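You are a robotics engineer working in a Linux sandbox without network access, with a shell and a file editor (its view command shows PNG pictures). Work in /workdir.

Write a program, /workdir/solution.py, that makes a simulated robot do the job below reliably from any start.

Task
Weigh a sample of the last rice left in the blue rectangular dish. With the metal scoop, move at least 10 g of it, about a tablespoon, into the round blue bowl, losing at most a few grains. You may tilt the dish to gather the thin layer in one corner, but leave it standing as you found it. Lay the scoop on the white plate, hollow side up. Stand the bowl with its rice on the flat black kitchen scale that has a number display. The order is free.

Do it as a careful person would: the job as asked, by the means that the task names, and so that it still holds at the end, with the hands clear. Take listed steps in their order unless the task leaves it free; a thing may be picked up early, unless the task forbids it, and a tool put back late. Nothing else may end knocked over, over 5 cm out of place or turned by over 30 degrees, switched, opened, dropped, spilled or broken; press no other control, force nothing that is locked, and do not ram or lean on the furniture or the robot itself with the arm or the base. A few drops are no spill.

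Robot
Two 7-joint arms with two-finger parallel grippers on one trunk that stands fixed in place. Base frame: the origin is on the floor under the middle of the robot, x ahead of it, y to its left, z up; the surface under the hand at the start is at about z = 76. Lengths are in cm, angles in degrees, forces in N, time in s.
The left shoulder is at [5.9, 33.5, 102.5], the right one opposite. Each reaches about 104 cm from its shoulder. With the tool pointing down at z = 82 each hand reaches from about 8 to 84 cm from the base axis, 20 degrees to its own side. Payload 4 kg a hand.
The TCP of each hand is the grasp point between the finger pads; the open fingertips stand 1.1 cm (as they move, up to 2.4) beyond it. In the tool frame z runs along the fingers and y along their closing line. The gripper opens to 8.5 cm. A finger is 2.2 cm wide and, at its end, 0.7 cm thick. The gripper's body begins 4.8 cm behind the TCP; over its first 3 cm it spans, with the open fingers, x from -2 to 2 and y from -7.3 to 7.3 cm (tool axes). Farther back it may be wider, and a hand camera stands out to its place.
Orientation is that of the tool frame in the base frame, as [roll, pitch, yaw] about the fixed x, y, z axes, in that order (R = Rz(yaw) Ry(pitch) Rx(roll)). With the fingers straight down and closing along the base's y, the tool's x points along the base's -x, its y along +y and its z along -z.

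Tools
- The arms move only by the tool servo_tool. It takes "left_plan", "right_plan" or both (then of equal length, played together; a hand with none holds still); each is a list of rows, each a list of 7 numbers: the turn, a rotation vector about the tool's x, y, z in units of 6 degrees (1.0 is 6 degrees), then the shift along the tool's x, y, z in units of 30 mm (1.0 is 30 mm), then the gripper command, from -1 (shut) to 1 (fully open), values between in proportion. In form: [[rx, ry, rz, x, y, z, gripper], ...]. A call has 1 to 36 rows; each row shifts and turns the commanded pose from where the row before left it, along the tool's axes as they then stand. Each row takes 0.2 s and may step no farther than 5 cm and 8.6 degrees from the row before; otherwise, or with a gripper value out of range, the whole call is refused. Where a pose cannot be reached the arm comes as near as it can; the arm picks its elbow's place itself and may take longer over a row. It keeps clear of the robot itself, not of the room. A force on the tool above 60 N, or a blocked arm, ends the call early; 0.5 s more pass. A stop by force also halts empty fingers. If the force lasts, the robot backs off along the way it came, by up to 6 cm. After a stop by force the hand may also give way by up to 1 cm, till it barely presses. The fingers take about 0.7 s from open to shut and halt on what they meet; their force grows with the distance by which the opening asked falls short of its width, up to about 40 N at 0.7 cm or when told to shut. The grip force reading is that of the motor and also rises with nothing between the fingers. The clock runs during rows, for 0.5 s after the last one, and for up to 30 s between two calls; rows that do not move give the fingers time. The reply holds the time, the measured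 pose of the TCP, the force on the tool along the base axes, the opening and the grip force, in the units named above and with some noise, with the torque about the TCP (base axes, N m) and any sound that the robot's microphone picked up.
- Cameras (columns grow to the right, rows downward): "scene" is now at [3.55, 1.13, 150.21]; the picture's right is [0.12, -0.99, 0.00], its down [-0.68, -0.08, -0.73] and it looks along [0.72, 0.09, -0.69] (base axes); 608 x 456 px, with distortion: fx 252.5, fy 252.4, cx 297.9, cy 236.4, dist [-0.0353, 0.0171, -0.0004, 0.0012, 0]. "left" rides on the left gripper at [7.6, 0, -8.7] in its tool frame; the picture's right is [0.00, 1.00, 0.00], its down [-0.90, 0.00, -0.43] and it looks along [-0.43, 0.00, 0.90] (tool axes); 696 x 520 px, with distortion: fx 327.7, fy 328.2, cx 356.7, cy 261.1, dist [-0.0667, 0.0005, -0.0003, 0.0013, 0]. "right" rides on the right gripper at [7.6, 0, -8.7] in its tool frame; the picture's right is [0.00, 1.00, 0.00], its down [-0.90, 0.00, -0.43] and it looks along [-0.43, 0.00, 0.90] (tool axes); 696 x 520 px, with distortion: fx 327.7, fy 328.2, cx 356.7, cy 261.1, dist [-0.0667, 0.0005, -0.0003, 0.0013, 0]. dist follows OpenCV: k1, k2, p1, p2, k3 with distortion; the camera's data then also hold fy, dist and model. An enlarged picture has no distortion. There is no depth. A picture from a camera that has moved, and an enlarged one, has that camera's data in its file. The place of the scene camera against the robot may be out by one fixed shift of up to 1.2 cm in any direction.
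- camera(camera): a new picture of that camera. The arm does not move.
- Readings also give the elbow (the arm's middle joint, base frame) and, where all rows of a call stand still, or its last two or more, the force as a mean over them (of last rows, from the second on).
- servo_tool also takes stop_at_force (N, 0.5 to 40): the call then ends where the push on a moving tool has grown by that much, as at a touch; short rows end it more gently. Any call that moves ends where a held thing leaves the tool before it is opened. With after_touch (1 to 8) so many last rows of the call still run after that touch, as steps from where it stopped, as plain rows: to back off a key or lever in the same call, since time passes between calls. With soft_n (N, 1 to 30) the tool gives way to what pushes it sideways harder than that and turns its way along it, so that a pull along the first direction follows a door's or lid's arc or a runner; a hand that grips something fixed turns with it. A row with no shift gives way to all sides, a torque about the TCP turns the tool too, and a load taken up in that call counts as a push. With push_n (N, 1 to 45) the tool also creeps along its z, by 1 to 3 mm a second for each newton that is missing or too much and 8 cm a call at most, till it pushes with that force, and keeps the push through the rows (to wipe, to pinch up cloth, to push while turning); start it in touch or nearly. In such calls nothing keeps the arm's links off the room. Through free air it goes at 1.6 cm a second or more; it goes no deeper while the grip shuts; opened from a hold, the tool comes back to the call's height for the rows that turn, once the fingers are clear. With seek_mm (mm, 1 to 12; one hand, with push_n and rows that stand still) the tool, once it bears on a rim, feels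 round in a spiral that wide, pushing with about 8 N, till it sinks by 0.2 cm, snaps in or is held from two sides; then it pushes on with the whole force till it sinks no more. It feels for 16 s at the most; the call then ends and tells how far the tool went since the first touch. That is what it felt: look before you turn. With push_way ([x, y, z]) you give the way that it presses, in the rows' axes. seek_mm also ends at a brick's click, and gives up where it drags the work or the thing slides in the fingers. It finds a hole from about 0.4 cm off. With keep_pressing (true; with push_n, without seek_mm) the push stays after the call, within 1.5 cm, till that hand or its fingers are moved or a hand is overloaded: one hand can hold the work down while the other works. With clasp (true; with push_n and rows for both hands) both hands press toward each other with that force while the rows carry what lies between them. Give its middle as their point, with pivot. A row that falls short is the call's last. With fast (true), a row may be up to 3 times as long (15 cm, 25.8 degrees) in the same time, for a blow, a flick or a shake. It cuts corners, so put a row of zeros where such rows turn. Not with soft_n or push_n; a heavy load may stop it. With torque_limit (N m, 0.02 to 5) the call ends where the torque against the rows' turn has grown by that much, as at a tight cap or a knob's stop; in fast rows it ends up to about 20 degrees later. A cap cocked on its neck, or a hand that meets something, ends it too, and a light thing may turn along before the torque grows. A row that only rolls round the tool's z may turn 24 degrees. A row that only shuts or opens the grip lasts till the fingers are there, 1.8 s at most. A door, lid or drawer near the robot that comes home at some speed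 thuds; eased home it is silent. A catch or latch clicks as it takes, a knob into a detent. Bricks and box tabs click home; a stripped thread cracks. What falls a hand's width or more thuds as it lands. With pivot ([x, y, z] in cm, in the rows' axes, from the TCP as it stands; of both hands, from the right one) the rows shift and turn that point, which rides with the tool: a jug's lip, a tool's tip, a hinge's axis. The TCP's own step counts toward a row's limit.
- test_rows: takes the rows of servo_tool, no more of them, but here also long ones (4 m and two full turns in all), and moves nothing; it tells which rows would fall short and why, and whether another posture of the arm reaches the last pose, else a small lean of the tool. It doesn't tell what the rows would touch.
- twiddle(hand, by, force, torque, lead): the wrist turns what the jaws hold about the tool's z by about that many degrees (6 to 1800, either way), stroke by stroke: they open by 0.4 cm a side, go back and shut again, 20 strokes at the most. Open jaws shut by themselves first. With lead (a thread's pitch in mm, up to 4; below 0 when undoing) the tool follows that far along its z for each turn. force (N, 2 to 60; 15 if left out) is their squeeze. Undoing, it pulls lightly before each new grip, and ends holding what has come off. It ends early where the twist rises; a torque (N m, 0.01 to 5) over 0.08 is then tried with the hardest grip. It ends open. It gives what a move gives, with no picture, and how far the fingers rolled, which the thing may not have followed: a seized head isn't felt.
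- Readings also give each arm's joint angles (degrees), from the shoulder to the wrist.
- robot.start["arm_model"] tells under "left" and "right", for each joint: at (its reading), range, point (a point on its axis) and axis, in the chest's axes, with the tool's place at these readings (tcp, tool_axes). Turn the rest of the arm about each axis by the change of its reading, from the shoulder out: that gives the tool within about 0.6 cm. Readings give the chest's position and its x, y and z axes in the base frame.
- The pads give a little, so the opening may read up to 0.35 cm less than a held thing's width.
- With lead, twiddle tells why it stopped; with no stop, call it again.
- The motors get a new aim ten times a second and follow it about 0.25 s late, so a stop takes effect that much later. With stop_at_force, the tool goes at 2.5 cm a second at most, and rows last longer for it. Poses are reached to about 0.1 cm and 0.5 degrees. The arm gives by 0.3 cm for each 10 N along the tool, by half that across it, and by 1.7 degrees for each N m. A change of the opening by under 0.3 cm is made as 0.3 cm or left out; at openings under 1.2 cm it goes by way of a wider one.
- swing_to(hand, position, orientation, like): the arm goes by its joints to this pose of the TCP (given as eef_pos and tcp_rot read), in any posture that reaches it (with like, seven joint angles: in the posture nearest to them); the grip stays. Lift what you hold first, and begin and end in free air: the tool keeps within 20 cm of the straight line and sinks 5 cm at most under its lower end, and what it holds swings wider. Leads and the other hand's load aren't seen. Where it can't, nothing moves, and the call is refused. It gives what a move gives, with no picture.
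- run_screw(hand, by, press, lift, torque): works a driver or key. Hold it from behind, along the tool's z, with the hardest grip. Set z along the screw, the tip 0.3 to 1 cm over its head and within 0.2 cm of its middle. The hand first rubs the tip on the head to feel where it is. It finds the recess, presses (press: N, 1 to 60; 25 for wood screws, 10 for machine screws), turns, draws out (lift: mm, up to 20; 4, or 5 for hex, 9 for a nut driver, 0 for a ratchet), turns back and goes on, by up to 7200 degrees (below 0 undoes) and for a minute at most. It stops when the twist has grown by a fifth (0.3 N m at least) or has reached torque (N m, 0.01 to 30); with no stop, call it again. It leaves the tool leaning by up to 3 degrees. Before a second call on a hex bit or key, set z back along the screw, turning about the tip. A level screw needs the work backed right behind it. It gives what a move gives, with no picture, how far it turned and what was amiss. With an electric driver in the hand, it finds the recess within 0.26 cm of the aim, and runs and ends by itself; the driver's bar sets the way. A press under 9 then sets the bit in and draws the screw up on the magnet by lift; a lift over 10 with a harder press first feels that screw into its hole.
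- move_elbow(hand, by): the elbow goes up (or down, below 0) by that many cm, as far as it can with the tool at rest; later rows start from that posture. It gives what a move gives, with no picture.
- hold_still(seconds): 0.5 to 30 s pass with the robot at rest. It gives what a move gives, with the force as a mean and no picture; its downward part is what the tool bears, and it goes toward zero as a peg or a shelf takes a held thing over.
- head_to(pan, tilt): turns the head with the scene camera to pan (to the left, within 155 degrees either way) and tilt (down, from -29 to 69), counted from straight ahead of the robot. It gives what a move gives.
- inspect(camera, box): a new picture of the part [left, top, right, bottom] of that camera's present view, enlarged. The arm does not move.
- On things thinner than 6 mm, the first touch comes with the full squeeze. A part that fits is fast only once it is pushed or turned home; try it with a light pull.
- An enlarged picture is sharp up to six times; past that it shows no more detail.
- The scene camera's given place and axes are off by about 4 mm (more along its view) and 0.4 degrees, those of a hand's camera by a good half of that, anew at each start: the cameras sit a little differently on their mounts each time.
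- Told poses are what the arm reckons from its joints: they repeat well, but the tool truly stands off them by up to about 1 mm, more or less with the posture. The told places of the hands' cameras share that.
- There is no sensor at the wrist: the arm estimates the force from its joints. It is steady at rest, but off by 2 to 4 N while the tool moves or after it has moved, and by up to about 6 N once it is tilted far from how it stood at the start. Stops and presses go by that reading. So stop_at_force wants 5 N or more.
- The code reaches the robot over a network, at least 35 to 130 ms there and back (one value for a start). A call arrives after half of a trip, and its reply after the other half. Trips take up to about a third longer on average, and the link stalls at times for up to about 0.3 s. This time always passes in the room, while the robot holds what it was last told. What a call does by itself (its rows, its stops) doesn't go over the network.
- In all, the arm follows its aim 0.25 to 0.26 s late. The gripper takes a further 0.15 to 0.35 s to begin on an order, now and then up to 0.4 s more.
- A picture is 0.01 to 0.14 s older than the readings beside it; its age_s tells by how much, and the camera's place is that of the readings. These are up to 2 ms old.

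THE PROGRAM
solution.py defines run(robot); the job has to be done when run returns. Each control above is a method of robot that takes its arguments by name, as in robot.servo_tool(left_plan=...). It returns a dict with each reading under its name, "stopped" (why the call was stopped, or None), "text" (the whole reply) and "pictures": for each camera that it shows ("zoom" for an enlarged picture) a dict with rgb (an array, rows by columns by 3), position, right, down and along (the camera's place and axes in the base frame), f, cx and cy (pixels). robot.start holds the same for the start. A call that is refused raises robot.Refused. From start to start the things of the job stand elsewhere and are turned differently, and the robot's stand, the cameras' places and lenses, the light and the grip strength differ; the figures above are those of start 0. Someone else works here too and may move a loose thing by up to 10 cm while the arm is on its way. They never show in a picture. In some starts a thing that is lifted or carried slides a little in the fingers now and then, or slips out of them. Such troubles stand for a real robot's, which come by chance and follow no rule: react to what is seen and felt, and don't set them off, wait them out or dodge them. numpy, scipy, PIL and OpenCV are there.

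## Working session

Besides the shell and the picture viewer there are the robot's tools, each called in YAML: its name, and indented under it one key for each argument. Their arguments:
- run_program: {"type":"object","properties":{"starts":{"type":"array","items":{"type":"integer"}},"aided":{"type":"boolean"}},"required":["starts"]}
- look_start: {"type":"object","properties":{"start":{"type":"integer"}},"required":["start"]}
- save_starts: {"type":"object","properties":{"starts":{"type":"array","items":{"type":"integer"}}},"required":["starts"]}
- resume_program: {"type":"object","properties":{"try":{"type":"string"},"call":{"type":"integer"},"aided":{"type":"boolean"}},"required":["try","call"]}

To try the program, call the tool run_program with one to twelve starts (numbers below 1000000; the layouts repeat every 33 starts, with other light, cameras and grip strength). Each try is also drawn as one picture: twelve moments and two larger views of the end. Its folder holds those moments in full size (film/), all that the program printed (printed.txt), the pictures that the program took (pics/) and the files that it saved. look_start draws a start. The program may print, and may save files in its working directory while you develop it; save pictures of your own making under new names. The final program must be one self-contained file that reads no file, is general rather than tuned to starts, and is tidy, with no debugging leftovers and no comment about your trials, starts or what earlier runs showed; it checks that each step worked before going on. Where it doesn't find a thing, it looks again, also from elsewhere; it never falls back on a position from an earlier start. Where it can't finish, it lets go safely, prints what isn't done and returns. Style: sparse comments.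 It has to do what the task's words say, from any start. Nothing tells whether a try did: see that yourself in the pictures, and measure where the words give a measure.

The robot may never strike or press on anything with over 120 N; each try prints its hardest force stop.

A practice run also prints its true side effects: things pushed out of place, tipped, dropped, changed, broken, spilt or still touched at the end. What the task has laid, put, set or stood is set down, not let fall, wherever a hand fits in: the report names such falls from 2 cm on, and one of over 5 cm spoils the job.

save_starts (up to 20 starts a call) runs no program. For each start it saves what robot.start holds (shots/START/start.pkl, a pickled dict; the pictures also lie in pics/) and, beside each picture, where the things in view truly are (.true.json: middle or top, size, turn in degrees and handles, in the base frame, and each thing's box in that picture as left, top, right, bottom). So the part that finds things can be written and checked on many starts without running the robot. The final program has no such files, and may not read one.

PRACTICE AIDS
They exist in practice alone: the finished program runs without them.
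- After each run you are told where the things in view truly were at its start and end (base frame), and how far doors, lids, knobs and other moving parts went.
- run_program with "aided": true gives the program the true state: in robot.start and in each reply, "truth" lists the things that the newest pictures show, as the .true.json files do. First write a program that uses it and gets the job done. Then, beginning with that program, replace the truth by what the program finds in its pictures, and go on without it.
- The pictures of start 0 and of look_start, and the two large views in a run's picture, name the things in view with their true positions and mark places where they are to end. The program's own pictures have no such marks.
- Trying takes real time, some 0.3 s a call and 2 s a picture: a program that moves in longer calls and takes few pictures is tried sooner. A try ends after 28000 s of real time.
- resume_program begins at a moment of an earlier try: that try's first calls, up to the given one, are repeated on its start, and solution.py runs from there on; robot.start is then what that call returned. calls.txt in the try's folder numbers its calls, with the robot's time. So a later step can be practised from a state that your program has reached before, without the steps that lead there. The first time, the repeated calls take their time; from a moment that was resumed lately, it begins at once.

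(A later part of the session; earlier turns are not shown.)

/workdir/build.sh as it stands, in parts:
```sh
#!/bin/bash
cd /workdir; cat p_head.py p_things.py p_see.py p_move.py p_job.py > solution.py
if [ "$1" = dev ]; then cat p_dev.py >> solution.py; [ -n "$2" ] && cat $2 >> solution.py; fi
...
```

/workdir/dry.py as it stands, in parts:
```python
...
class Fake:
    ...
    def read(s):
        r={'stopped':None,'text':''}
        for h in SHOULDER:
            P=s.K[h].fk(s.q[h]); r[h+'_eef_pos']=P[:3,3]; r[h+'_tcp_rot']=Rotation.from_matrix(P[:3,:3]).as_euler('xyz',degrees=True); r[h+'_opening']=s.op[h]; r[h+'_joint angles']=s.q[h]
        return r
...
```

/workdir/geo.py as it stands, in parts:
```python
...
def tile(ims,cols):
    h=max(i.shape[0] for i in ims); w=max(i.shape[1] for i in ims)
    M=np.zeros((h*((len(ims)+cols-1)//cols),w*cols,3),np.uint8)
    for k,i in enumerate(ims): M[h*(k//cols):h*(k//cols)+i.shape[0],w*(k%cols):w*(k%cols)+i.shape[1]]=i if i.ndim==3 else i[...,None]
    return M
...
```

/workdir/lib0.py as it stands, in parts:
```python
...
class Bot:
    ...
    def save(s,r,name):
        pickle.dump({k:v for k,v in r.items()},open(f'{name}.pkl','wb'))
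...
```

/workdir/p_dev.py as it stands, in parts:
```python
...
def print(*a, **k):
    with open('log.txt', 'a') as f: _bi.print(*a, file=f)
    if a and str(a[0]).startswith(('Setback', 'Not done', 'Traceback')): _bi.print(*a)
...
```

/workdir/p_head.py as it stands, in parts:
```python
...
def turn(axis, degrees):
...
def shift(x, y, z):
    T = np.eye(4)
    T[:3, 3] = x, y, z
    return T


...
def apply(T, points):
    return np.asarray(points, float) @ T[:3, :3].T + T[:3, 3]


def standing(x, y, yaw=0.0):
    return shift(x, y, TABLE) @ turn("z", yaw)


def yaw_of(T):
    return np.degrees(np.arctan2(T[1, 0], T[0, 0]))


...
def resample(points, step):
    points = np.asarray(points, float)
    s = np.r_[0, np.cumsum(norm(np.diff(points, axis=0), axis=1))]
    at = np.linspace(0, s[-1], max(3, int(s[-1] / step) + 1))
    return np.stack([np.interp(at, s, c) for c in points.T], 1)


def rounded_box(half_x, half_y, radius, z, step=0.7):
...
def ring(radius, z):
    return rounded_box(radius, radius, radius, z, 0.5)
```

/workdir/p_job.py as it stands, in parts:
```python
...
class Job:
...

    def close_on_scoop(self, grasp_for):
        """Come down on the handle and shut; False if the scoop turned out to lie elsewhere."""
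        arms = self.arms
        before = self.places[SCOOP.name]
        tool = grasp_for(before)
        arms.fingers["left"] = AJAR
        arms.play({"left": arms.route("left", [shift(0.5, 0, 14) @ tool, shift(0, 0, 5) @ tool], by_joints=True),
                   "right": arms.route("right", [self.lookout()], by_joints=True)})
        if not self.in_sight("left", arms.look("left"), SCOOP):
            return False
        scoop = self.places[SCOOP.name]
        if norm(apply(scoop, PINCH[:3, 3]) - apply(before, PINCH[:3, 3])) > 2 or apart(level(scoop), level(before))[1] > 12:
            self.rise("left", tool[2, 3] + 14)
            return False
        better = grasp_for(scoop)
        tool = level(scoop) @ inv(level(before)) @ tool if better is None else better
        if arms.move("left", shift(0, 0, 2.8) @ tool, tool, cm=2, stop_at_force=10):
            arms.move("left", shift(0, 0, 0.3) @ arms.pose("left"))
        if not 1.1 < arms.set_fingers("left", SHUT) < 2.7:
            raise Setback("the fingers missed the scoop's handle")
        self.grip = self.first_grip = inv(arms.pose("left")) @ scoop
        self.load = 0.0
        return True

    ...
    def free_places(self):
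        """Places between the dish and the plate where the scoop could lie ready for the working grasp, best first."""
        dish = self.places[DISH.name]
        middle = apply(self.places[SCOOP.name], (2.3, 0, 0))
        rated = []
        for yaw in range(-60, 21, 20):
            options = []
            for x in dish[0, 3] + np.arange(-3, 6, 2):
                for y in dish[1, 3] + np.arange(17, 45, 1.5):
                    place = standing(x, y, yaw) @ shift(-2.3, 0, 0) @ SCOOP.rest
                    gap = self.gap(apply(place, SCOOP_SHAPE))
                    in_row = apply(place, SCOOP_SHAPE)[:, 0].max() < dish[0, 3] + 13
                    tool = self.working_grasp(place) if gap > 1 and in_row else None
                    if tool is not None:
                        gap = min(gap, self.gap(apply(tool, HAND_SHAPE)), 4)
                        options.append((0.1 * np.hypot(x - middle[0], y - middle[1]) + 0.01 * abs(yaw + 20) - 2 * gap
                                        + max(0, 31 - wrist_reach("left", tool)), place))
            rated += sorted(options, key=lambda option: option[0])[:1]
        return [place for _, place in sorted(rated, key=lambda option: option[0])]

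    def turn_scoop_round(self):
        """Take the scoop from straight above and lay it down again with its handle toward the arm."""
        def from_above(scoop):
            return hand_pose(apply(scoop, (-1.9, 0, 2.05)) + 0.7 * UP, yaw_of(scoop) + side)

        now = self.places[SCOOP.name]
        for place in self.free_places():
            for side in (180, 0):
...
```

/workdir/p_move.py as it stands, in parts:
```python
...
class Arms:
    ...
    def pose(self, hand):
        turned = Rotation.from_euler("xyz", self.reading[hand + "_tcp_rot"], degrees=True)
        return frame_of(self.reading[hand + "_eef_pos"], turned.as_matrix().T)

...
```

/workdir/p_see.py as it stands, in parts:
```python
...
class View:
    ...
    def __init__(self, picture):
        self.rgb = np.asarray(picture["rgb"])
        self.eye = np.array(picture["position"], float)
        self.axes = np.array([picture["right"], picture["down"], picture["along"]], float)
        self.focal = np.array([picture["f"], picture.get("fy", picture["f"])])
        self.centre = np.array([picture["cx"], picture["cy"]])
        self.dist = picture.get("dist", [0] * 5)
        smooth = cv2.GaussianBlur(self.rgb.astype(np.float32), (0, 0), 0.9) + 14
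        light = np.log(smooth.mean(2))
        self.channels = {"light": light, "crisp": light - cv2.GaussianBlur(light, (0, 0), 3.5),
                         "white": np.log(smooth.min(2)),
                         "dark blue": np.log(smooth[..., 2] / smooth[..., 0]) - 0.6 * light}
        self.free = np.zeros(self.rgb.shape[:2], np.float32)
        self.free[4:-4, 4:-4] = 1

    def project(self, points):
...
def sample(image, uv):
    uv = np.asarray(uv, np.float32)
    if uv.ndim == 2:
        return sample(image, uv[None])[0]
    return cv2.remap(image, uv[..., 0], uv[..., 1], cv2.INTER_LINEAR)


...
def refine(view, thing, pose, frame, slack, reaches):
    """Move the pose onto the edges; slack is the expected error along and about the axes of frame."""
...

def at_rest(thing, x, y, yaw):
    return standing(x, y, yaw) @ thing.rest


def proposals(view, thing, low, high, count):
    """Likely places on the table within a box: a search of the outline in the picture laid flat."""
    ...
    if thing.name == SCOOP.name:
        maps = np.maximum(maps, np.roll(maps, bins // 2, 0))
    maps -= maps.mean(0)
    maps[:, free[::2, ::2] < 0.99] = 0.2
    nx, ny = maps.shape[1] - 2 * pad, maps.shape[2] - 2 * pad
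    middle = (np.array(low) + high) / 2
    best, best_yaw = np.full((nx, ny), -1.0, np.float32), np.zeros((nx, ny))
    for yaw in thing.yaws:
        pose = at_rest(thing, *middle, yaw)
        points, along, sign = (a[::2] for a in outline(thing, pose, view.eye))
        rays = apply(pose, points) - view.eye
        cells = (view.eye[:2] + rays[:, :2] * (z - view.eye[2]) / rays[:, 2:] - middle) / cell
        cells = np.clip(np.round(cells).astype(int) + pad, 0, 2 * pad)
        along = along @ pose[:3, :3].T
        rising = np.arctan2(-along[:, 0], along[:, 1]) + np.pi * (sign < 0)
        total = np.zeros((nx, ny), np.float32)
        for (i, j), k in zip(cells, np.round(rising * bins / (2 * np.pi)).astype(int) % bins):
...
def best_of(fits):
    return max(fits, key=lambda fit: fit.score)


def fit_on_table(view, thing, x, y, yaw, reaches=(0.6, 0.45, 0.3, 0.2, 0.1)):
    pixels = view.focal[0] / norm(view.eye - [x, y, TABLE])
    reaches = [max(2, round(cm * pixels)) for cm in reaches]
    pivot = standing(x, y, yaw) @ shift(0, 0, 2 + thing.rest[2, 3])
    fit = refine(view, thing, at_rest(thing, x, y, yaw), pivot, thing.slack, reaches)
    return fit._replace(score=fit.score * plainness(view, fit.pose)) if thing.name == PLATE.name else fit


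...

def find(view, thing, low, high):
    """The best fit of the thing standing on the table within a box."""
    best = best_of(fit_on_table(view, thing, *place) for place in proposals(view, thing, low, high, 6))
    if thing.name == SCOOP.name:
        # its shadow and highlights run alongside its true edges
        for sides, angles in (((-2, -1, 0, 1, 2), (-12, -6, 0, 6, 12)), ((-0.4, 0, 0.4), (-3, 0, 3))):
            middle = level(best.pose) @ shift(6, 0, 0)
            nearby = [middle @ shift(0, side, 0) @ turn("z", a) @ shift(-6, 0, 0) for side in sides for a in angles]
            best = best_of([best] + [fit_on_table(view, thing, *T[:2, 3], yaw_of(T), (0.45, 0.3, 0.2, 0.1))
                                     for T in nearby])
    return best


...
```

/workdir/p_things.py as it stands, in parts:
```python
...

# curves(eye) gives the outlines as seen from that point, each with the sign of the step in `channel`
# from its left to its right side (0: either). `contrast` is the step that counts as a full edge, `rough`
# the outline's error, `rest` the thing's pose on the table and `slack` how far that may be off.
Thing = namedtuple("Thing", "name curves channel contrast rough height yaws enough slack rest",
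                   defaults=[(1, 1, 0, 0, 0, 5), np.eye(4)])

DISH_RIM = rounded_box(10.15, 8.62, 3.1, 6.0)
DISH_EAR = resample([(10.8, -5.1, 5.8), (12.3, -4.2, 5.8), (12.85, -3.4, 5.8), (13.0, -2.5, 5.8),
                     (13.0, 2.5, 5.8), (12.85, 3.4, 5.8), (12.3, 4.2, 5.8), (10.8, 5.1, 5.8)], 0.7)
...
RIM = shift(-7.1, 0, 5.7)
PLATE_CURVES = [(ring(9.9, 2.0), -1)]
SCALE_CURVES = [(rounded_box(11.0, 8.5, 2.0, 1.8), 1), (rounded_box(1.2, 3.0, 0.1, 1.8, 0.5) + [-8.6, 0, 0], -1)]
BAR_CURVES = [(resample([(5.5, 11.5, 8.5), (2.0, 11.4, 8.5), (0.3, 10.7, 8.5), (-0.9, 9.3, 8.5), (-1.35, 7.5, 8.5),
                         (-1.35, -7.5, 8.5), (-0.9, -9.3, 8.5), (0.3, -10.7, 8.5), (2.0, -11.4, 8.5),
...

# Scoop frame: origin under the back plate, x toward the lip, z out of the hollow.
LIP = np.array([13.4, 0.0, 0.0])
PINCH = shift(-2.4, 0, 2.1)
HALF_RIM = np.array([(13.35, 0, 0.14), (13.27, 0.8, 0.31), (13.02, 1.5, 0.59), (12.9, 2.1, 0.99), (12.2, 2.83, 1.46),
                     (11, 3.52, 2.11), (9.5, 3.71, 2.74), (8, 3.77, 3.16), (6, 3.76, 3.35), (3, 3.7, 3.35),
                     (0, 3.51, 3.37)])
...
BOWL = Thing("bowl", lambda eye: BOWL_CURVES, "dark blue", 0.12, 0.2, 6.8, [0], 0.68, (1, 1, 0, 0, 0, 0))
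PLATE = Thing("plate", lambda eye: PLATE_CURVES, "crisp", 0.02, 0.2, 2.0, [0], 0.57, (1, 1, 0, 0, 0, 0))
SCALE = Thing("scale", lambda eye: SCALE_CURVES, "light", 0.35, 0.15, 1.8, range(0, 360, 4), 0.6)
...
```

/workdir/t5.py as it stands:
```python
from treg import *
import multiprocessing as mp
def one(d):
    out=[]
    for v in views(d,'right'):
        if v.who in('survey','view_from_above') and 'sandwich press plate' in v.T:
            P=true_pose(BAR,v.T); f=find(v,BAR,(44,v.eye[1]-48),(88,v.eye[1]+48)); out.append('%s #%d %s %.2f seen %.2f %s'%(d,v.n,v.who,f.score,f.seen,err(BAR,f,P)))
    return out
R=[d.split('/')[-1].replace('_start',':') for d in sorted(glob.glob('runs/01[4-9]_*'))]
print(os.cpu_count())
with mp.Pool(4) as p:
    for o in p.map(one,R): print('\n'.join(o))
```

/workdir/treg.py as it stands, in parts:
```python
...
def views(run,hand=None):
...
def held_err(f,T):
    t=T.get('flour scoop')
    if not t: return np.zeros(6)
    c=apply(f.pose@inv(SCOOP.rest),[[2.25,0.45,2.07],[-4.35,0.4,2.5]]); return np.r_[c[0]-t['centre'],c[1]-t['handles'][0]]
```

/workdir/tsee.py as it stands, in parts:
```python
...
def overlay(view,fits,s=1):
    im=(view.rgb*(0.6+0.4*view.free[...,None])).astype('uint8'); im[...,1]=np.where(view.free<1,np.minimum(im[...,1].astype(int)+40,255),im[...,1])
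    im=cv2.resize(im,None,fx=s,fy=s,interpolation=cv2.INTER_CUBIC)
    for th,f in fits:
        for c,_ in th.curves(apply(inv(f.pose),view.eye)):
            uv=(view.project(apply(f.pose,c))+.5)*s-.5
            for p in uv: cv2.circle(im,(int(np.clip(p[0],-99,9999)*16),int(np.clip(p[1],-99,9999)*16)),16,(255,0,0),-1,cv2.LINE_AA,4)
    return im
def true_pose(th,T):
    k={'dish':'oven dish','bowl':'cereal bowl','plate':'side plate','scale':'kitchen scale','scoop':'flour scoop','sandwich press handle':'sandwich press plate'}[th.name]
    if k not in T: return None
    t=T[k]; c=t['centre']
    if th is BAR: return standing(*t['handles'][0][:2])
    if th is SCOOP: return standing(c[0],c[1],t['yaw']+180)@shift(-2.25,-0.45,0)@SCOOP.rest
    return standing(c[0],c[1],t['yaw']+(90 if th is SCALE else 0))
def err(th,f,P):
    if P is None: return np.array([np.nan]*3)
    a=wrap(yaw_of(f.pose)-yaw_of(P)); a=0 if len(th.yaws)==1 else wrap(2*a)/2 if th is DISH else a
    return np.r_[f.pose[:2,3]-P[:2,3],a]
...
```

View /workdir/v/a.png

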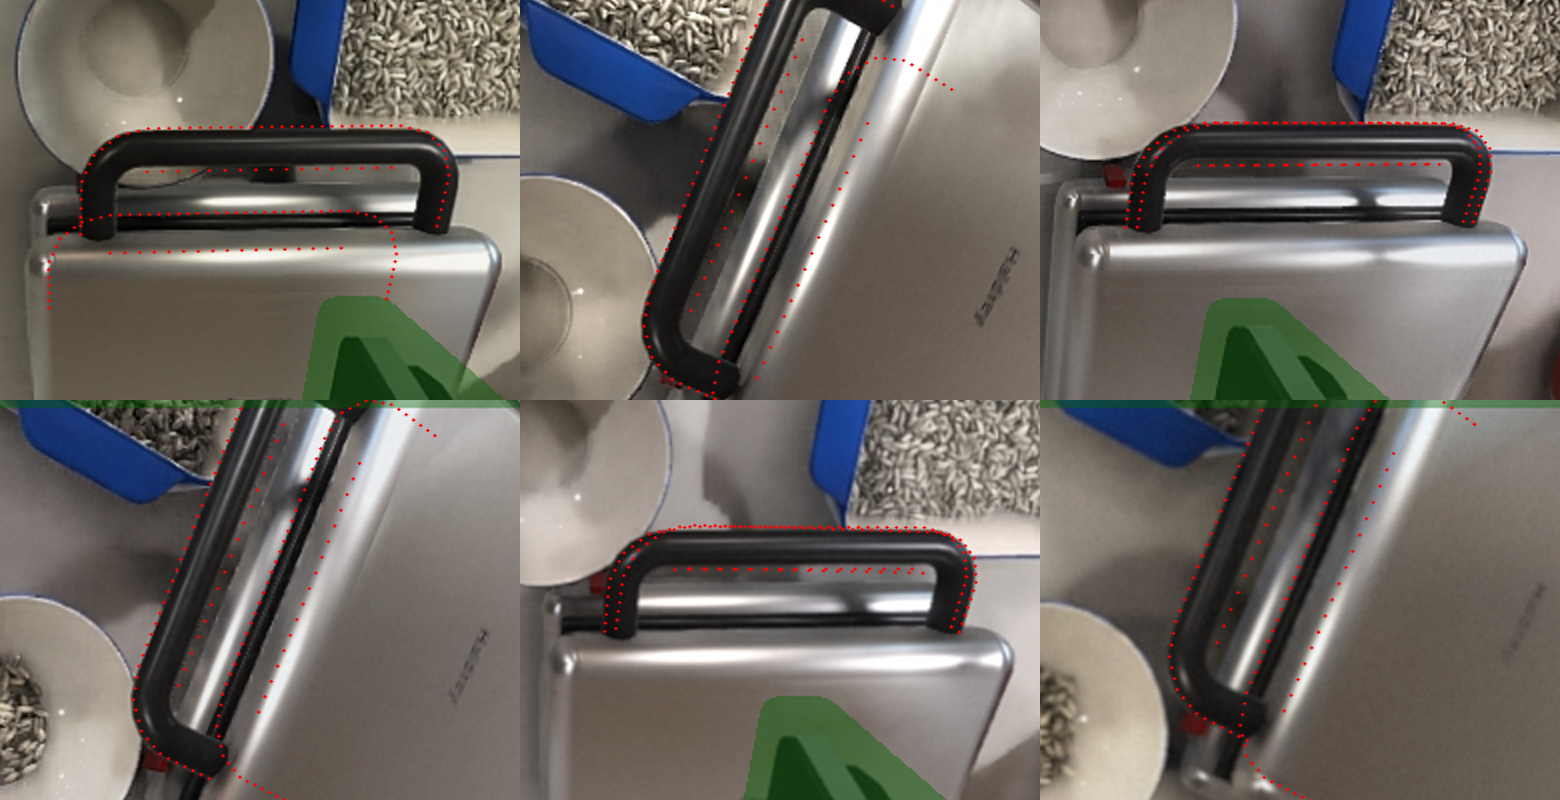

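```bash
cd /workdir && cp -r p_things.py p_see.py p_move.py p_job.py /tmp/ && python3 - <<'E'
s=open('p_things.py').read()
old=s[s.index("# curves(eye) gives"):s.index("DISH_RIM =")]
new='''# curves(eye) gives the outlines as seen from that point, each with the sign of the step in `channel`
# from its left to its right side (0: either). `contrast` is the step that counts as a full edge, `rough`
# the outline's error, `rests` the poses in which the thing lies on the table and `slack` how far they may
# be off. `tones` lists sets of points that have to look white (True) or dark (False).
Thing = namedtuple("Thing", "name curves channel contrast rough height yaws enough slack tones rests",
                   defaults=[(1, 1, 0, 0, 0, 5), [], [np.eye(4)]])

'''
s=s.replace(old,new)
old=s[s.index("BAR_CURVES ="):s.index("# Scoop frame")]
new='''HALF_BAR = np.array([(5.5, 11.9, 8.5), (2.0, 11.8, 8.5), (0.5, 11.1, 8.5), (-0.7, 9.7, 8.5), (-1.1, 7.9, 8.5)])
BAR_CURVES = [(resample(np.r_[HALF_BAR, (HALF_BAR * [1, -1, 1])[::-1]], 0.6), 1),
              (resample([(1.1, -7.5, 8.5), (1.1, 7.5, 8.5)], 0.9), 1)]
BAR_TONES = [(resample([(0, -8, 8.5), (0, 8, 8.5)], 1), False),
             (np.vstack([resample([(1, y, 8.5), (5, y, 8.5)], 0.5) for y in (-10.6, 10.6)]), False)]

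'''
s=s.replace(old,new)
s=s.replace('''PLATE_CURVES = [(ring(9.9, 2.0), -1)]
''','''PLATE_CURVES = [(ring(9.9, 2.0), -1)]
PLATE_TONES = [(np.vstack([ring(radius, 1.5) for radius in (4, 6, 8)]), True), (ring(13, 0), True)]
''')
s=s.replace('''PINCH = shift(-2.4, 0, 2.1)
''','''PINCH = shift(-2.4, 0, 2.1)
LYING = [shift(0, 0, 0.03) @ turn("x", roll) for roll in (-10, 10)]
''')
old=s[s.index('PLATE = Thing'):]
new='''PLATE = Thing("plate", lambda eye: PLATE_CURVES, "crisp", 0.02, 0.2, 2.0, [0], 0.57, (1, 1, 0, 0, 0, 0), PLATE_TONES)
SCALE = Thing("scale", lambda eye: SCALE_CURVES, "light", 0.35, 0.15, 1.8, range(0, 360, 4), 0.6)
SCOOP = Thing("scoop", scoop_curves, "light", 0.1, 0.06, 2.6, range(0, 360, 4), 0.68, (1, 1, 0, 4, 0, 5),
              [(rounded_box(13.5, 6.5, 5, 1) + [2.5, 0, 0], True)], LYING)
BAR = Thing("sandwich press handle", lambda eye: BAR_CURVES, "light", 0.25, 0.15, 8.5, range(-40, 41, 4), 0.6,
            tones=BAR_TONES)

# How the bowl and the scoop may lie when they do not rest on the bare table.
ASKEW = {
    BOWL.name: [BOWL._replace(height=6.8 + z, rests=[shift(0, 0, z)], slack=(1, 1, 0.7, 8, 8, 0)) for z in (0.6, 1.8)],
    SCOOP.name: [SCOOP._replace(height=2.6 + z, rests=[shift(0, 0, z) @ turn("y", pitch)], slack=(1, 1, 1, 15, 6, 5),
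                                tones=[]) for z, pitch in ((0.4, 0), (4.2, 13), (7, 26), (1.8, -20), (5.5, 0))]}


'''
s=s.replace(old,new)
open('p_things.py','w').write(s)

s=open('p_see.py').read()
s=s.replace('''def at_rest(thing, x, y, yaw):
    return standing(x, y, yaw) @ thing.rest


''','')
s=s.replace("pose = at_rest(thing, *middle, yaw)","pose = standing(*middle, yaw) @ thing.rests[0]")
old=s[s.index("    pivot = standing(x, y, yaw) @ shift(0, 0, 2 + thing.rest"):s.index("def find(")]
new='''    place = standing(x, y, yaw)
    fit = best_of(refine(view, thing, place @ rest, place @ shift(0, 0, 2 + rest[2, 3]), thing.slack, reaches)
                  for rest in thing.rests)
    return fit._replace(score=fit.score * tone_match(view, thing, fit.pose))


def tone_match(view, thing, pose):
    """Falls from 1 to 0 as more of what should be white looks dark, or the other way round."""
    wrong = [0]
    for points, white in thing.tones:
        uv = view.project(apply(pose, points))
        seen = sample(view.free, uv) > 0.99
        bright = sample(view.whiteness, uv) > -0.7
        wrong.append(np.count_nonzero(seen & (bright != white)) / (0.7 * seen.sum() + 0.3 * len(seen)))
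    return np.clip(1.6 - 2 * max(wrong), 0, 1)


'''
s=s.replace(old,new)
s=s.replace('''                         "white": np.log(smooth.min(2)),
''','')
s=s.replace('''        self.free = np.zeros(self.rgb''','''        self.whiteness = np.log(smooth.min(2) / np.percentile(smooth[::4, ::4].min(2), 90)).astype(np.float32)
        self.free = np.zeros(self.rgb''')
open('p_see.py','w').write(s)
E
sed -i 's/SCOOP\.rest\b/LYING[0]/g' p_job.py p_dev.py tsee.py treg.py dry.py t1.py; grep -n "\.rest\b" *.py | head; grep -n "LYING" p_job.py; time python3 t5.py | grep -v "^014:5 #1"
```

```text
solution.py:264:    return standing(x, y, yaw) @ thing.rest
solution.py:316:    pivot = standing(x, y, yaw) @ shift(0, 0, 2 + thing.rest[2, 3])
solution.py:798:        levelling = motion([*seen[:2, 3], TABLE + SCOOP.rest[2, 3], *swing(seen[:3, 0], seen[:3, 0] * [1, 1, 0])])
solution.py:814:                    place = standing(x, y, yaw) @ shift(-2.3, 0, 0) @ SCOOP.rest
solution.py:876:        options = [standing(x, y, yaw) @ shift(-4.8, 0, PLATE_FLOOR) @ SCOOP.rest for yaw in range(-70, 11, 10)]
solution.py:1216:    c = apply(f.pose @ inv(SCOOP.rest), [[2.25, 0.45, 2.07], [-4.35, 0.4, 2.5]])
thand.py:18:    c=apply(fit.pose@inv(SCOOP.rest),[[2.25,0.45,2.07],[-4.35,0.4,2.5]])
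207:        levelling = motion([*seen[:2, 3], TABLE + LYING[0][2, 3], *swing(seen[:3, 0], seen[:3, 0] * [1, 1, 0])])
223:                    place = standing(x, y, yaw) @ shift(-2.3, 0, 0) @ LYING[0]
285:        options = [standing(x, y, yaw) @ shift(-4.8, 0, PLATE_FLOOR) @ LYING[0] for yaw in range(-70, 11, 10)]
2
014:5 #3 survey 0.96 seen 1.00 [-0.   0.2 -0.4]
014:5 #34 view_from_above 0.78 seen 0.67 [-0.1  0.5 -0.1]
014:5 #40 view_from_above 0.76 seen 0.67 [-0.1  0.6 -0.5]
014:5 #46 view_from_above 0.51 seen 0.70 [ 1.1  0.5 -0.5]
014:5 #52 view_from_above 0.78 seen 0.67 [-0.   0.5 -0.2]
014:5 #58 view_from_above 0.52 seen 0.70 [ 1.1  0.6 -0.8]
014:5 #66 view_from_above 0.80 seen 0.66 [-0.1  0.6 -0.3]
014:5 #72 view_from_above 0.77 seen 0.66 [-0.1  0.5 -0.1]
014:5 #78 view_from_above 0.77 seen 0.67 [-0.1  0.5 -0.2]
014:5 #84 view_from_above 0.78 seen 0.67 [-0.2  0.5 -0.4]
014:5 #90 view_from_above 0.80 seen 0.66 [-0.1  0.6 -0.3]
014:5 #98 view_from_above 0.81 seen 0.66 [-0.1  0.6 -0.2]

016:1 #4 survey 0.62 seen 1.00 [-0.2  0.3 -0.5]
016:1 #77 view_from_above 0.90 seen 1.00 [-0.1  0.3 -1. ]
017:4 #4 survey 0.86 seen 0.88 [ 0.  -0.1 -1.4]
018:2 #4 survey 0.98 seen 1.00 [-0.4  0.1 -0.3]
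018:2 #59 view_from_above 0.81 seen 0.77 [-0.4  0.7 -0.9]
018:32 #4 survey 0.84 seen 1.00 [ 0.2  0.5 -0.2]
018:32 #59 view_from_above 0.83 seen 1.00 [ 0.3  0.3 -0.3]
018:9 #4 survey 0.87 seen 1.00 [0.1 0.1 0.4]
018:9 #72 view_from_above 0.88 seen 0.81 [0.  0.1 0.1]
019:69 #4 survey 0.91 seen 1.00 [-0.2 -0.  -0.3]
019:69 #6 view_from_above 0.85 seen 0.82 [-0.3  0.4 -0.8]
019:71 #4 survey 1.00 seen 1.00 [ 0.1  0.5 -0.4]
019:71 #59 view_from_above 0.85 seen 0.67 [ 0.   0.5 -0.1]
019:72 #4 survey 0.98 seen 1.00 [-0.4  0.3 -0.4]
019:72 #48 view_from_above 0.81 seen 0.64 [-0.1  1.1 -0.5]
019:81 #4 survey 0.51 seen 1.00 [-0.3  0.6 -0.7]
019:81 #67 view_from_above 0.78 seen 0.77 [-0.2  0.8 -0.7]
019:83 #4 survey 0.96 seen 1.00 [ 0.2  0.4 -0.2]
019:83 #6 view_from_above 0.84 seen 0.74 [-0.   0.5 -0.2]
019:84 #4 survey 0.76 seen 1.00 [ 0.2  0.7 -0.6]
019:84 #83 view_from_above 0.75 seen 0.88 [ 0.1  0.2 -0.3]
019:88 #4 survey 0.58 seen 1.00 [ 0.7 -0.1  5.5]
019:88 #64 view_from_above 0.82 seen 0.86 [-0.3  0.4 -0.2]
019:89 #4 survey 1.00 seen 1.00 [ 0.   0.3 -0.3]
019:89 #6 view_from_above 0.96 seen 0.93 [-0.   0.2 -0.2]
019:90 #4 survey 0.74 seen 1.00 [ 0.1 -0.  -0.4]
019:90 #68 view_from_above 0.89 seen 1.00 [-0.  -0.1  0.4]
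019:93 #4 survey 0.91 seen 1.00 [-0.2  0.  -0.6]
019:93 #48 view_from_above 0.87 seen 0.73 [ 0.   0.6 -0.7]
019:96 #4 survey 0.99 seen 1.00 [-0.   0.3 -0.7]
019:96 #48 view_from_above 0.98 seen 1.00 [ 0.1  0.5 -0.6]
019:97 #4 survey 0.92 seen 1.00 [-0.4  0.3 -0.2]
019:97 #6 view_from_above 0.97 seen 1.00 [-0.2  0.6 -0. ]
real	0m5.915s
user	0m10.114s
sys	0m1.020s
```

```bash
cd /workdir && cat > t6.py <<'E'
from treg import *
ims=[]
for d,n in (('016:1',4),('019:81',4),('019:88',4),('019:90',4),('019:84',4),('014:5',46)):
    v=[v for v in views(d,'right') if v.n==n][0]
    f=find(v,BAR,(44,v.eye[1]-48),(88,v.eye[1]+48)); P=true_pose(BAR,v.T); g=fit_on_table(v,BAR,*P[:2,3],0)
    print(d,n,f.score,g.score,err(BAR,g,P),tone_match(v,BAR,f.pose),[sample(v.whiteness,v.project(apply(f.pose,p))) for p,_ in BAR.tones], np.round(proposals(v,BAR,(44,v.eye[1]-48),(88,v.eye[1]+48),6)-np.r_[P[:2,3],0],1).tolist())
    c=v.project(P[:3,3]+[4,0,8]).astype(int); x=np.clip(c[0]-130,0,696-260); y=np.clip(c[1]-100,0,320)
    ims.append(overlay(v,[(BAR,f)],2)[2*y:2*y+400,2*x:2*x+520])
save('v/a.png',tile(ims,3))
E
python3 t6.py
```

```text
016:1 4 0.6208996259876506 0.6188852494372191 [-0.1  0.2 -0.5] 0.6588235294117648 [array([-1.2, -1.1, -1.1, -1. , -1. , -1. , -0.9, -0.8, -0.7, -0.7, -0.6, -0.5, -0.5, -0.5, -0.5, -0.5, -0.5], dtype=float32), array([-1. , -1.4, -1.6, -1.6, -1.6, -1.6, -1.6, -1.6, -1.7, -1.1, -1.3, -1.4, -1.5, -1.5, -1.5, -1.5, -1.4, -1.5], dtype=float32)] [[-0.1, 0.3, 0.0], [1.5, 0.7, 0.0], [-0.1, -0.9, 4.0], [5.1, -4.9, 0.0], [5.5, -2.5, 0.0], [5.5, -0.5, 0.0]]
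019:81 4 0.5082590670646757 0.49974018805513515 [-0.3  0.4 -0.5] 0.5411764705882354 [array([-1.1, -1.1, -1. , -1. , -0.9, -0.9, -0.8, -0.8, -0.7, -0.6, -0.6, -0.5, -0.5, -0.5, -0.6, -0.6, -0.7], dtype=float32), array([-0.8, -1.5, -1.6, -1.6, -1.6, -1.6, -1.6, -1.6, -1.6, -1.3, -1.4, -1.5, -1.6, -1.6, -1.6, -1.6, -1.5, -1.5], dtype=float32)] [[-0.1, 0.8, 0.0], [1.1, 0.8, 0.0], [-0.1, -0.4, 4.0], [5.1, -4.4, 0.0], [5.5, -0.4, 0.0], [5.5, -2.4, 0.0]]
019:88 4 0.5796358540268685 0.46874303811400553 [ 0.   0.2 -0.4] 1.0 [array([-1.1, -1.1, -1.2, -1.3, -1.4, -1.4, -1.3, -1.2, -1.1, -1.2, -1.2, -1.2, -1.2, -0.9, -0.5, -0.3, -0.2], dtype=float32), array([-1.6, -1.6, -1.5, -1.6, -1.5, -1.6, -1.6, -1. , -0.5, -1. , -1.3, -1.4, -1.6, -1.6, -1.6, -1.6, -1.5, -1.5], dtype=float32)] [[0.7, 0.3, 4.0], [1.9, 0.7, 0.0], [5.5, -5.3, 0.0], [5.9, -1.3, 0.0], [5.5, -2.9, 0.0], [1.9, -0.5, 0.0]]
019:90 4 0.7379087271696408 0.7425009697507603 [ 0.1  0.1 -0.5] 0.7764705882352942 [array([-1.3, -1.2, -1.1, -1.1, -1. , -1. , -0.9, -0.8, -0.8, -0.7, -0.6, -0.6, -0.5, -0.4, -0.4, -0.4, -0.4], dtype=float32), array([-1.2, -1.4, -1.6, -1.7, -1.7, -1.6, -1.7, -1.7, -1.7, -1.4, -1.5, -1.6, -1.7, -1.6, -1.6, -1.6, -1.6, -1.6], dtype=float32)] [[-0.1, 0.4, 0.0], [1.5, 0.8, 0.0], [1.1, -0.4, 4.0], [-0.1, -0.8, 0.0], [5.9, -1.2, 0.0], [5.9, -2.8, 0.0]]
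019:84 4 0.7638971146774329 0.6363247412598473 [ 0.1  0.5 -0.5] 0.7764705882352942 [array([-1.2, -1.1, -1.1, -1. , -1. , -1. , -0.9, -0.9, -0.8, -0.7, -0.7, -0.6, -0.6, -0.6, -0.6, -0.7, -0.7], dtype=float32), array([-0.9, -1.5, -1.6, -1.6, -1.6, -1.6, -1.6, -1.6, -1.6, -1.4, -1.5, -1.6, -1.6, -1.6, -1.6, -1.6, -1.6, -1.6], dtype=float32)] [[0.3, 0.8, 0.0], [1.9, 1.2, 0.0], [0.3, -0.4, 4.0], [5.5, -4.8, 0.0], [5.9, -0.8, 0.0], [1.9, -0.0, 0.0]]
014:5 46 0.5126141583885611 0.7752740730478638 [-0.1  0.5 -0.2] 1.0 [array([-1.1, -1.2, -1.2, -1.3, -1.1, -1. , -1. , -1. , -1. , -1. , -1. , -1.1, -1.1, -1.5,  0. ,  0. ,  0. ], dtype=float32), array([-1.5, -1.4, -1.3, -1.3, -1.4, -1.4, -1.4, -1.5, -1.2,  0. ,  0. ,  0. ,  0. ,  0. ,  0. ,  0. ,  0. ,  0. ], dtype=float32)] [[5.5, -0.4, 0.0], [1.5, 0.4, 0.0], [5.1, -2.4, 0.0], [1.5, -0.8, 0.0], [5.5, 0.8, -4.0], [5.1, -3.6, 0.0]]
```

View /workdir/v/a.png

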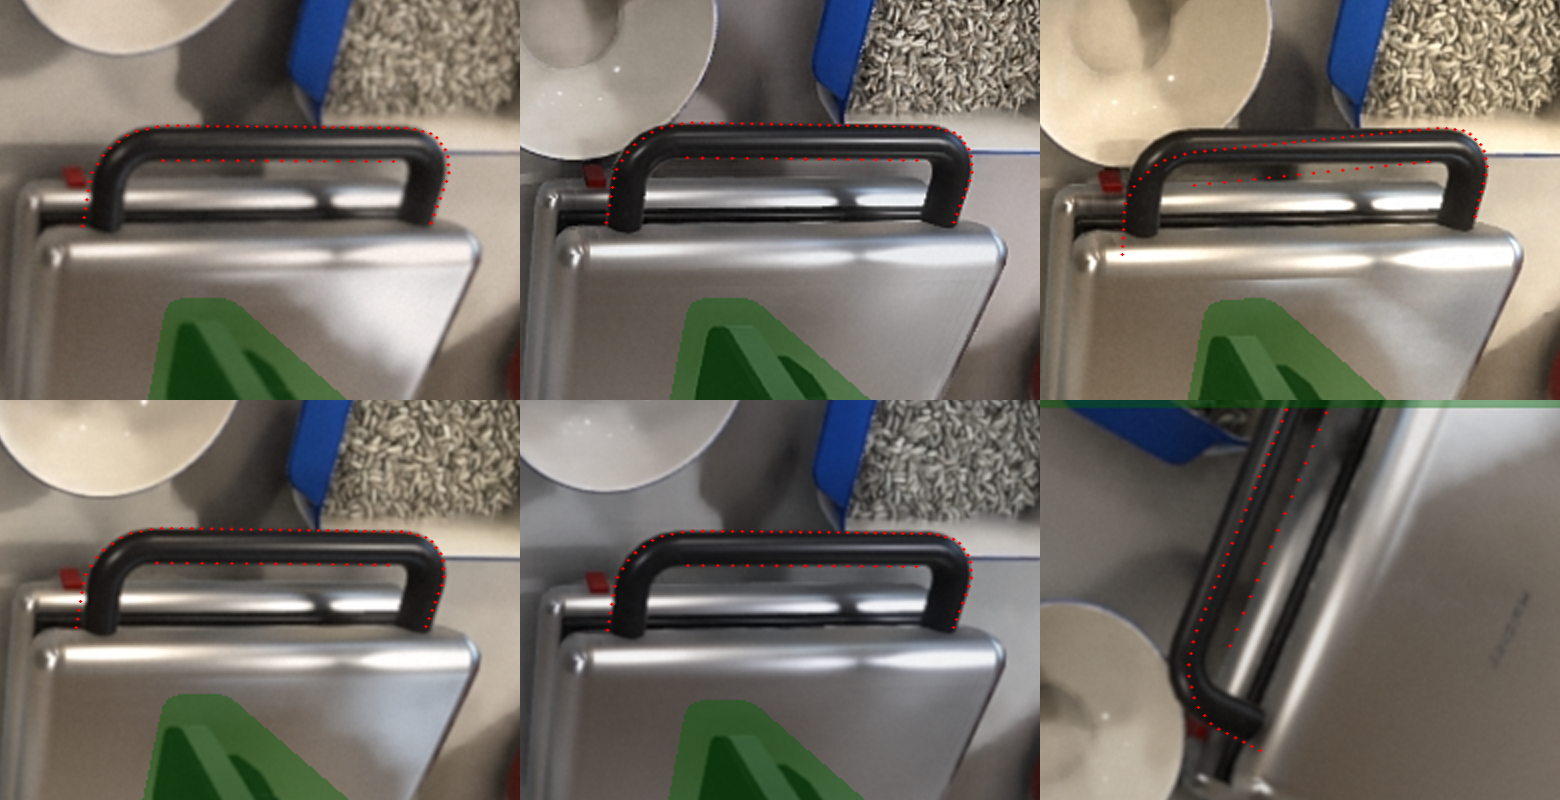

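```bash
cd /workdir && python3 - <<'E'
s=open('p_things.py').read()
s=s.replace('''BAR_TONES = [(resample([(0, -8, 8.5), (0, 8, 8.5)], 1), False),
             (np.vstack([resample([(1, y, 8.5), (5, y, 8.5)], 0.5) for y in (-10.6, 10.6)]), False)]''','''BAR_TONES = [(np.vstack([resample([(1.5, y, 8.5), (5, y, 8.5)], 0.5) for y in (-10.6, 10.6)]), False)]''')
open('p_things.py','w').write(s)
E
python3 t5.py | awk '{print $4}' | sort -n | tr '\n' ' '; python3 t5.py | grep -E "\[ ?[1-9]"
cat > t7.py <<'E'
from treg import *
import multiprocessing as mp
def one(d):
    out=[]
    for v in views(d,'left'):
        t=v.T.get('flour scoop')
        if v.who in('survey','view_from_above','close_on_scoop') and t and v.op>4 and t['centre'][2]<79.5 and not(d=='014:5' and v.n>30):
            P=true_pose(SCOOP,v.T); 
            box=((44,v.eye[1]-48),(88,v.eye[1]+48)) if v.who!='close_on_scoop' else (P[:2,3]-12,P[:2,3]+12)
            t0=time.process_time(); f=find(v,SCOOP,*box); dt=time.process_time()-t0; g=fit_on_table(v,SCOOP,*P[:2,3],yaw_of(P))
            roll=lambda f:np.degrees(np.arcsin(f.pose[2,1]))
            e=err(SCOOP,f,P)
            out.append('%-7s #%-3d %-6s z%.1f tilt %2d | find %.2f tone %.2f roll %3.0f %s | true %.2f tone %.2f roll %3.0f %.1fs %s'%(d,v.n,v.who[:6],t['centre'][2],t['tilt'],f.score,tone_match(v,SCOOP,f.pose),roll(f),e,g.score,tone_match(v,SCOOP,g.pose),roll(g),dt,'***' if norm(e[:2])>1.5 or abs(e[2])>6 else ''))
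    return out
R=[d.split('/')[-1].replace('_start',':') for d in sorted(glob.glob('runs/01[4-9]_*'))+sorted(glob.glob('runs/02*_*'))]
with mp.Pool(2) as p:
    for o in p.map(one,R): print('\n'.join(o))
E
time python3 t7.py
```

```text
  0.48 0.48 0.51 0.52 0.52 0.53 0.54 0.54 0.63 0.75 0.76 0.77 0.77 0.77 0.78 0.78 0.78 0.78 0.78 0.79 0.79 0.80 0.80 0.80 0.80 0.81 0.81 0.81 0.81 0.82 0.83 0.84 0.84 0.85 0.85 0.86 0.87 0.88 0.89 0.90 0.90 0.91 0.91 0.92 0.94 0.94 0.96 0.96 0.96 0.96 0.97 0.98 0.98 0.98 0.98 0.98 0.99 1.00 1.00 014:5 #46 view_from_above 0.51 seen 0.70 [ 1.1  0.5 -0.5]
014:5 #58 view_from_above 0.52 seen 0.70 [ 1.1  0.6 -0.8]
014:5 #104 view_from_above 0.54 seen 0.70 [ 1.1  0.6 -0.8]
014:5 #122 view_from_above 0.48 seen 0.70 [ 1.1  0.7 -0.5]
014:5 #130 view_from_above 0.54 seen 0.70 [ 1.1  0.5 -0.9]
014:5 #142 view_from_above 0.52 seen 0.73 [ 1.  -0.6 -1.9]
014:5 #168 view_from_above 0.53 seen 0.70 [ 1.1  0.6 -0.8]
014:5 #186 view_from_above 0.48 seen 0.78 [ 1.  -1.7 -1.2]
019:88 #4 survey 0.63 seen 1.00 [ 1.3  0.2 -0.1]
014:5   #2   survey z78.1 tilt  0 | find 0.92 tone 1.00 roll  -6 [ 0.3 -1.  -1.9] | true 0.88 tone 1.00 roll -11 0.6s 
014:5   #5   close_ z78.1 tilt  0 | find 0.83 tone 1.00 roll -10 [-0.2 -0.  -0.4] | true 0.82 tone 1.00 roll  -9 0.6s 
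014:5   #19  close_ z78.1 tilt  0 | find 0.83 tone 1.00 roll  -9 [ 0.  -0.   0.1] | true 0.82 tone 1.00 roll  -9 0.5s 

016:1   #3   survey z78.1 tilt  0 | find 0.96 tone 1.00 roll  10 [-0.1 -1.5 -5.4] | true 0.87 tone 1.00 roll -10 0.6s 
016:1   #6   close_ z78.1 tilt  0 | find 0.91 tone 1.00 roll  -6 [-0.  -0.1 -0.7] | true 0.89 tone 1.00 roll  -8 0.6s 
016:1   #17  close_ z78.1 tilt  7 | find 0.86 tone 1.00 roll   3 [ 0.1  0.2 -1. ] | true 0.84 tone 1.00 roll  -4 0.6s 
016:1   #75  view_f z78.9 tilt  4 | find 0.82 tone 1.00 roll -10 [ 0.4 -0.8  4.5] | true 0.81 tone 1.00 roll -10 0.6s 
017:4   #3   survey z78.1 tilt  0 | find 0.87 tone 1.00 roll  -8 [ 0.1 -0.6  1.3] | true 0.82 tone 1.00 roll   3 0.7s 
017:4   #6   close_ z78.1 tilt  0 | find 0.90 tone 1.00 roll  -8 [-0.2 -0.   0.4] | true 0.89 tone 1.00 roll  -8 0.7s 
017:4   #46  view_f z78.9 tilt  5 | find 0.90 tone 1.00 roll  -8 [ 0.4 -0.7  4.8] | true 0.86 tone 1.00 roll  -7 0.6s 
018:2   #3   survey z78.1 tilt  0 | find 0.96 tone 1.00 roll -10 [ 0.4 -0.3  0.2] | true 0.95 tone 1.00 roll -11 0.6s 
018:2   #6   close_ z78.1 tilt  0 | find 0.79 tone 1.00 roll -13 [ 0.3 -0.6  0. ] | true 0.88 tone 1.00 roll -13 0.7s 
018:2   #17  close_ z78.1 tilt  0 | find 0.83 tone 1.00 roll -12 [-0.2  0.1 -0.2] | true 0.78 tone 1.00 roll -13 0.6s 
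018:2   #57  view_f z78.9 tilt  3 | find 0.91 tone 1.00 roll -11 [ 0.7 -0.4  2.7] | true 0.83 tone 1.00 roll  -9 0.6s 
018:32  #3   survey z78.1 tilt  0 | find 0.96 tone 1.00 roll  -8 [ 0.4 -0.7 -5.4] | true 0.79 tone 1.00 roll -10 0.6s 
018:32  #6   close_ z78.1 tilt  0 | find 0.87 tone 1.00 roll  -9 [-0.  -0.1 -1.2] | true 0.85 tone 1.00 roll  -9 0.6s 
018:32  #17  close_ z78.1 tilt  0 | find 0.76 tone 1.00 roll  -9 [-0.7  0.5 -0.5] | true 0.85 tone 1.00 roll -11 0.6s 
018:32  #57  view_f z78.9 tilt  3 | find 0.82 tone 1.00 roll  -9 [ 0.1 -0.5  3.8] | true 0.81 tone 1.00 roll -10 0.6s 
018:9   #3   survey z78.1 tilt  0 | find 0.96 tone 1.00 roll -12 [ 0.4 -0.1 -0. ] | true 0.92 tone 1.00 roll -10 0.6s 
018:9   #6   close_ z78.1 tilt  0 | find 0.87 tone 1.00 roll -18 [ 0.3 -0.7  0.4] | true 0.85 tone 1.00 roll -18 0.5s 
018:9   #17  close_ z78.1 tilt  0 | find 0.78 tone 1.00 roll -12 [-0.6 -0.2 -0.3] | true 0.69 tone 1.00 roll -14 0.6s 
018:9   #70  view_f z78.9 tilt  2 | find 0.88 tone 1.00 roll  -9 [ 0.1 -0.1  0.7] | true 0.88 tone 1.00 roll  -9 0.6s 
019:69  #3   survey z78.1 tilt  0 | find 0.87 tone 1.00 roll -13 [-0.  -1.   6.1] | true 0.83 tone 1.00 roll   5 0.6s ***
019:71  #3   survey z78.1 tilt  0 | find 0.96 tone 1.00 roll  -8 [ 0.6 -1.1 -2.1] | true 0.87 tone 1.00 roll -10 0.6s 
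019:71  #6   close_ z78.1 tilt  0 | find 0.82 tone 1.00 roll  -7 [ 0.2 -0.  -0.8] | true 0.81 tone 1.00 roll  -7 0.7s 
019:71  #17  close_ z78.1 tilt  0 | find 0.81 tone 1.00 roll -11 [-0.2  0.4  0.8] | true 0.83 tone 1.00 roll -12 0.6s 
019:71  #57  view_f z78.8 tilt  4 | find 0.90 tone 1.00 roll  -8 [0.7 0.3 1.1] | true 0.89 tone 1.00 roll  -9 0.6s 
019:72  #3   survey z78.1 tilt  0 | find 0.93 tone 1.00 roll -13 [ 0.  -0.8  4.6] | true 0.81 tone 1.00 roll -10 0.6s 
019:72  #6   close_ z78.1 tilt  0 | find 0.88 tone 1.00 roll  -7 [ 0.2  0.  -0.5] | true 0.83 tone 1.00 roll  -6 0.6s 
019:72  #46  view_f z78.9 tilt  7 | find 0.88 tone 1.00 roll -11 [-0.  -0.2  1.9] | true 0.87 tone 1.00 roll -11 0.6s 
019:81  #3   survey z78.1 tilt  0 | find 0.92 tone 1.00 roll -11 [ 0.  -0.2  0.3] | true 0.91 tone 1.00 roll -12 0.6s 
019:81  #6   close_ z78.1 tilt  0 | find 0.78 tone 1.00 roll -15 [ 0.3 -0.3 -0.2] | true 0.81 tone 1.00 roll -14 0.6s 
019:81  #65  view_f z78.9 tilt  2 | find 0.85 tone 1.00 roll -10 [ 0.4 -0.5  6.5] | true 0.81 tone 1.00 roll -10 0.6s ***
019:83  #3   survey z78.1 tilt  0 | find 0.80 tone 1.00 roll  -8 [ 0.1 -1.   3.4] | true 0.79 tone 1.00 roll   9 0.6s 
019:84  #3   survey z78.1 tilt  0 | find 0.86 tone 1.00 roll   9 [-0.4 -1.3 -3.9] | true 0.80 tone 1.00 roll -10 0.6s 
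019:84  #7   close_ z78.1 tilt  0 | find 0.90 tone 1.00 roll -14 [-0.2  0.2 -0.1] | true 0.87 tone 1.00 roll -13 0.6s 
019:84  #14  view_f z78.1 tilt 21 | find 0.90 tone 1.00 roll  10 [ 0.1 -0.9 -0.4] | true 0.80 tone 1.00 roll  -6 0.5s 
019:84  #16  close_ z78.1 tilt 21 | find 0.90 tone 1.00 roll  13 [-0.3 -0.8 -0. ] | true 0.90 tone 1.00 roll  13 0.5s 
019:84  #27  close_ z78.1 tilt 21 | find 0.79 tone 1.00 roll   7 [-0.3  0.5 -0.3] | true 0.67 tone 1.00 roll  -5 0.5s 
019:84  #30  view_f z78.1 tilt 21 | find 0.91 tone 1.00 roll   7 [ 0.3 -0.3  4. ] | true 0.85 tone 1.00 roll   8 0.5s 
019:84  #32  close_ z78.1 tilt 21 | find 0.86 tone 1.00 roll  10 [0.4 0.4 0.6] | true 0.81 tone 1.00 roll  11 0.6s 
019:84  #39  view_f z78.1 tilt  0 | find 0.91 tone 1.00 roll -14 [ 0.2 -1.   4.1] | true 0.84 tone 1.00 roll -11 0.6s 
019:84  #41  close_ z78.1 tilt  0 | find 0.81 tone 1.00 roll -11 [ 0.1 -0.2  0.4] | true 0.80 tone 1.00 roll -12 0.6s 
019:84  #81  view_f z78.9 tilt  4 | find 0.85 tone 1.00 roll  -9 [ 0.  -0.3  1.3] | true 0.84 tone 1.00 roll  -9 0.6s 
019:88  #3   survey z78.1 tilt  0 | find 0.88 tone 1.00 roll -12 [-0.1  0.  -0.7] | true 0.88 tone 1.00 roll -12 0.6s 
019:88  #6   close_ z78.1 tilt  0 | find 0.84 tone 1.00 roll -13 [ 0.  -0.1  0.1] | true 0.83 tone 1.00 roll -13 0.7s 
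019:88  #22  close_ z78.1 tilt  0 | find 0.83 tone 1.00 roll -13 [-0.1 -0.1 -0. ] | true 0.83 tone 1.00 roll -13 0.6s 
019:88  #62  view_f z78.8 tilt  3 | find 0.87 tone 1.00 roll -11 [-0.2  0.1  0.4] | true 0.84 tone 1.00 roll -11 0.6s 
019:89  #3   survey z78.1 tilt  0 | find 0.87 tone 1.00 roll  -7 [ 0.5 -1.1  1.6] | true 0.80 tone 1.00 roll  11 0.6s 
019:90  #3   survey z78.1 tilt  0 | find 0.97 tone 1.00 roll -10 [-0.3 -0.3 -0. ] | true 0.96 tone 1.00 roll -10 0.6s 
019:90  #6   close_ z78.1 tilt  0 | find 0.82 tone 1.00 roll -10 [-0.4 -0.2 -0.3] | true 0.81 tone 1.00 roll  -9 0.5s 
019:90  #17  close_ z78.1 tilt  0 | find 0.86 tone 1.00 roll -10 [ 0.2 -0.1 -1. ] | true 0.84 tone 1.00 roll  -8 0.5s 
019:90  #24  view_f z78.1 tilt 21 | find 0.93 tone 1.00 roll   8 [ 0.3 -0.1  0.5] | true 0.91 tone 1.00 roll   8 0.5s 
019:90  #26  close_ z78.1 tilt 21 | find 0.85 tone 1.00 roll  10 [0.7 0.3 0.1] | true 0.74 tone 1.00 roll   9 0.5s 
019:90  #66  view_f z78.9 tilt  5 | find 0.85 tone 1.00 roll  -9 [ 0.3  0.3 -3.1] | true 0.81 tone 1.00 roll -11 0.6s 
019:93  #3   survey z78.1 tilt  0 | find 0.94 tone 1.00 roll -10 [ 0.4 -0.9 -1.3] | true 0.89 tone 1.00 roll   5 0.6s 
019:93  #6   close_ z78.1 tilt  0 | find 0.85 tone 1.00 roll -11 [-0.2 -0.2 -0. ] | true 0.85 tone 1.00 roll -11 0.6s 
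019:93  #46  view_f z78.9 tilt  5 | find 0.91 tone 1.00 roll   7 [0.5 0.7 0.9] | true 0.89 tone 1.00 roll  -7 0.6s 
019:96  #3   survey z78.1 tilt  0 | find 0.91 tone 1.00 roll -13 [-0.2 -1.   3.2] | true 0.82 tone 1.00 roll -12 0.6s 
019:96  #6   close_ z78.1 tilt  0 | find 0.83 tone 1.00 roll -11 [ 0.3 -0.1  0.6] | true 0.86 tone 1.00 roll -10 0.6s 
019:96  #46  view_f z78.9 tilt  2 | find 0.93 tone 1.00 roll -10 [ 0.6 -0.5  0.3] | true 0.92 tone 1.00 roll -10 0.6s 
019:97  #3   survey z78.1 tilt  0 | find 0.78 tone 1.00 roll  -7 [  9.7 -49.4  36. ] | true 0.89 tone 1.00 roll -11 0.6s ***
real	0m23.643s
user	0m45.507s
sys	0m0.651s
```

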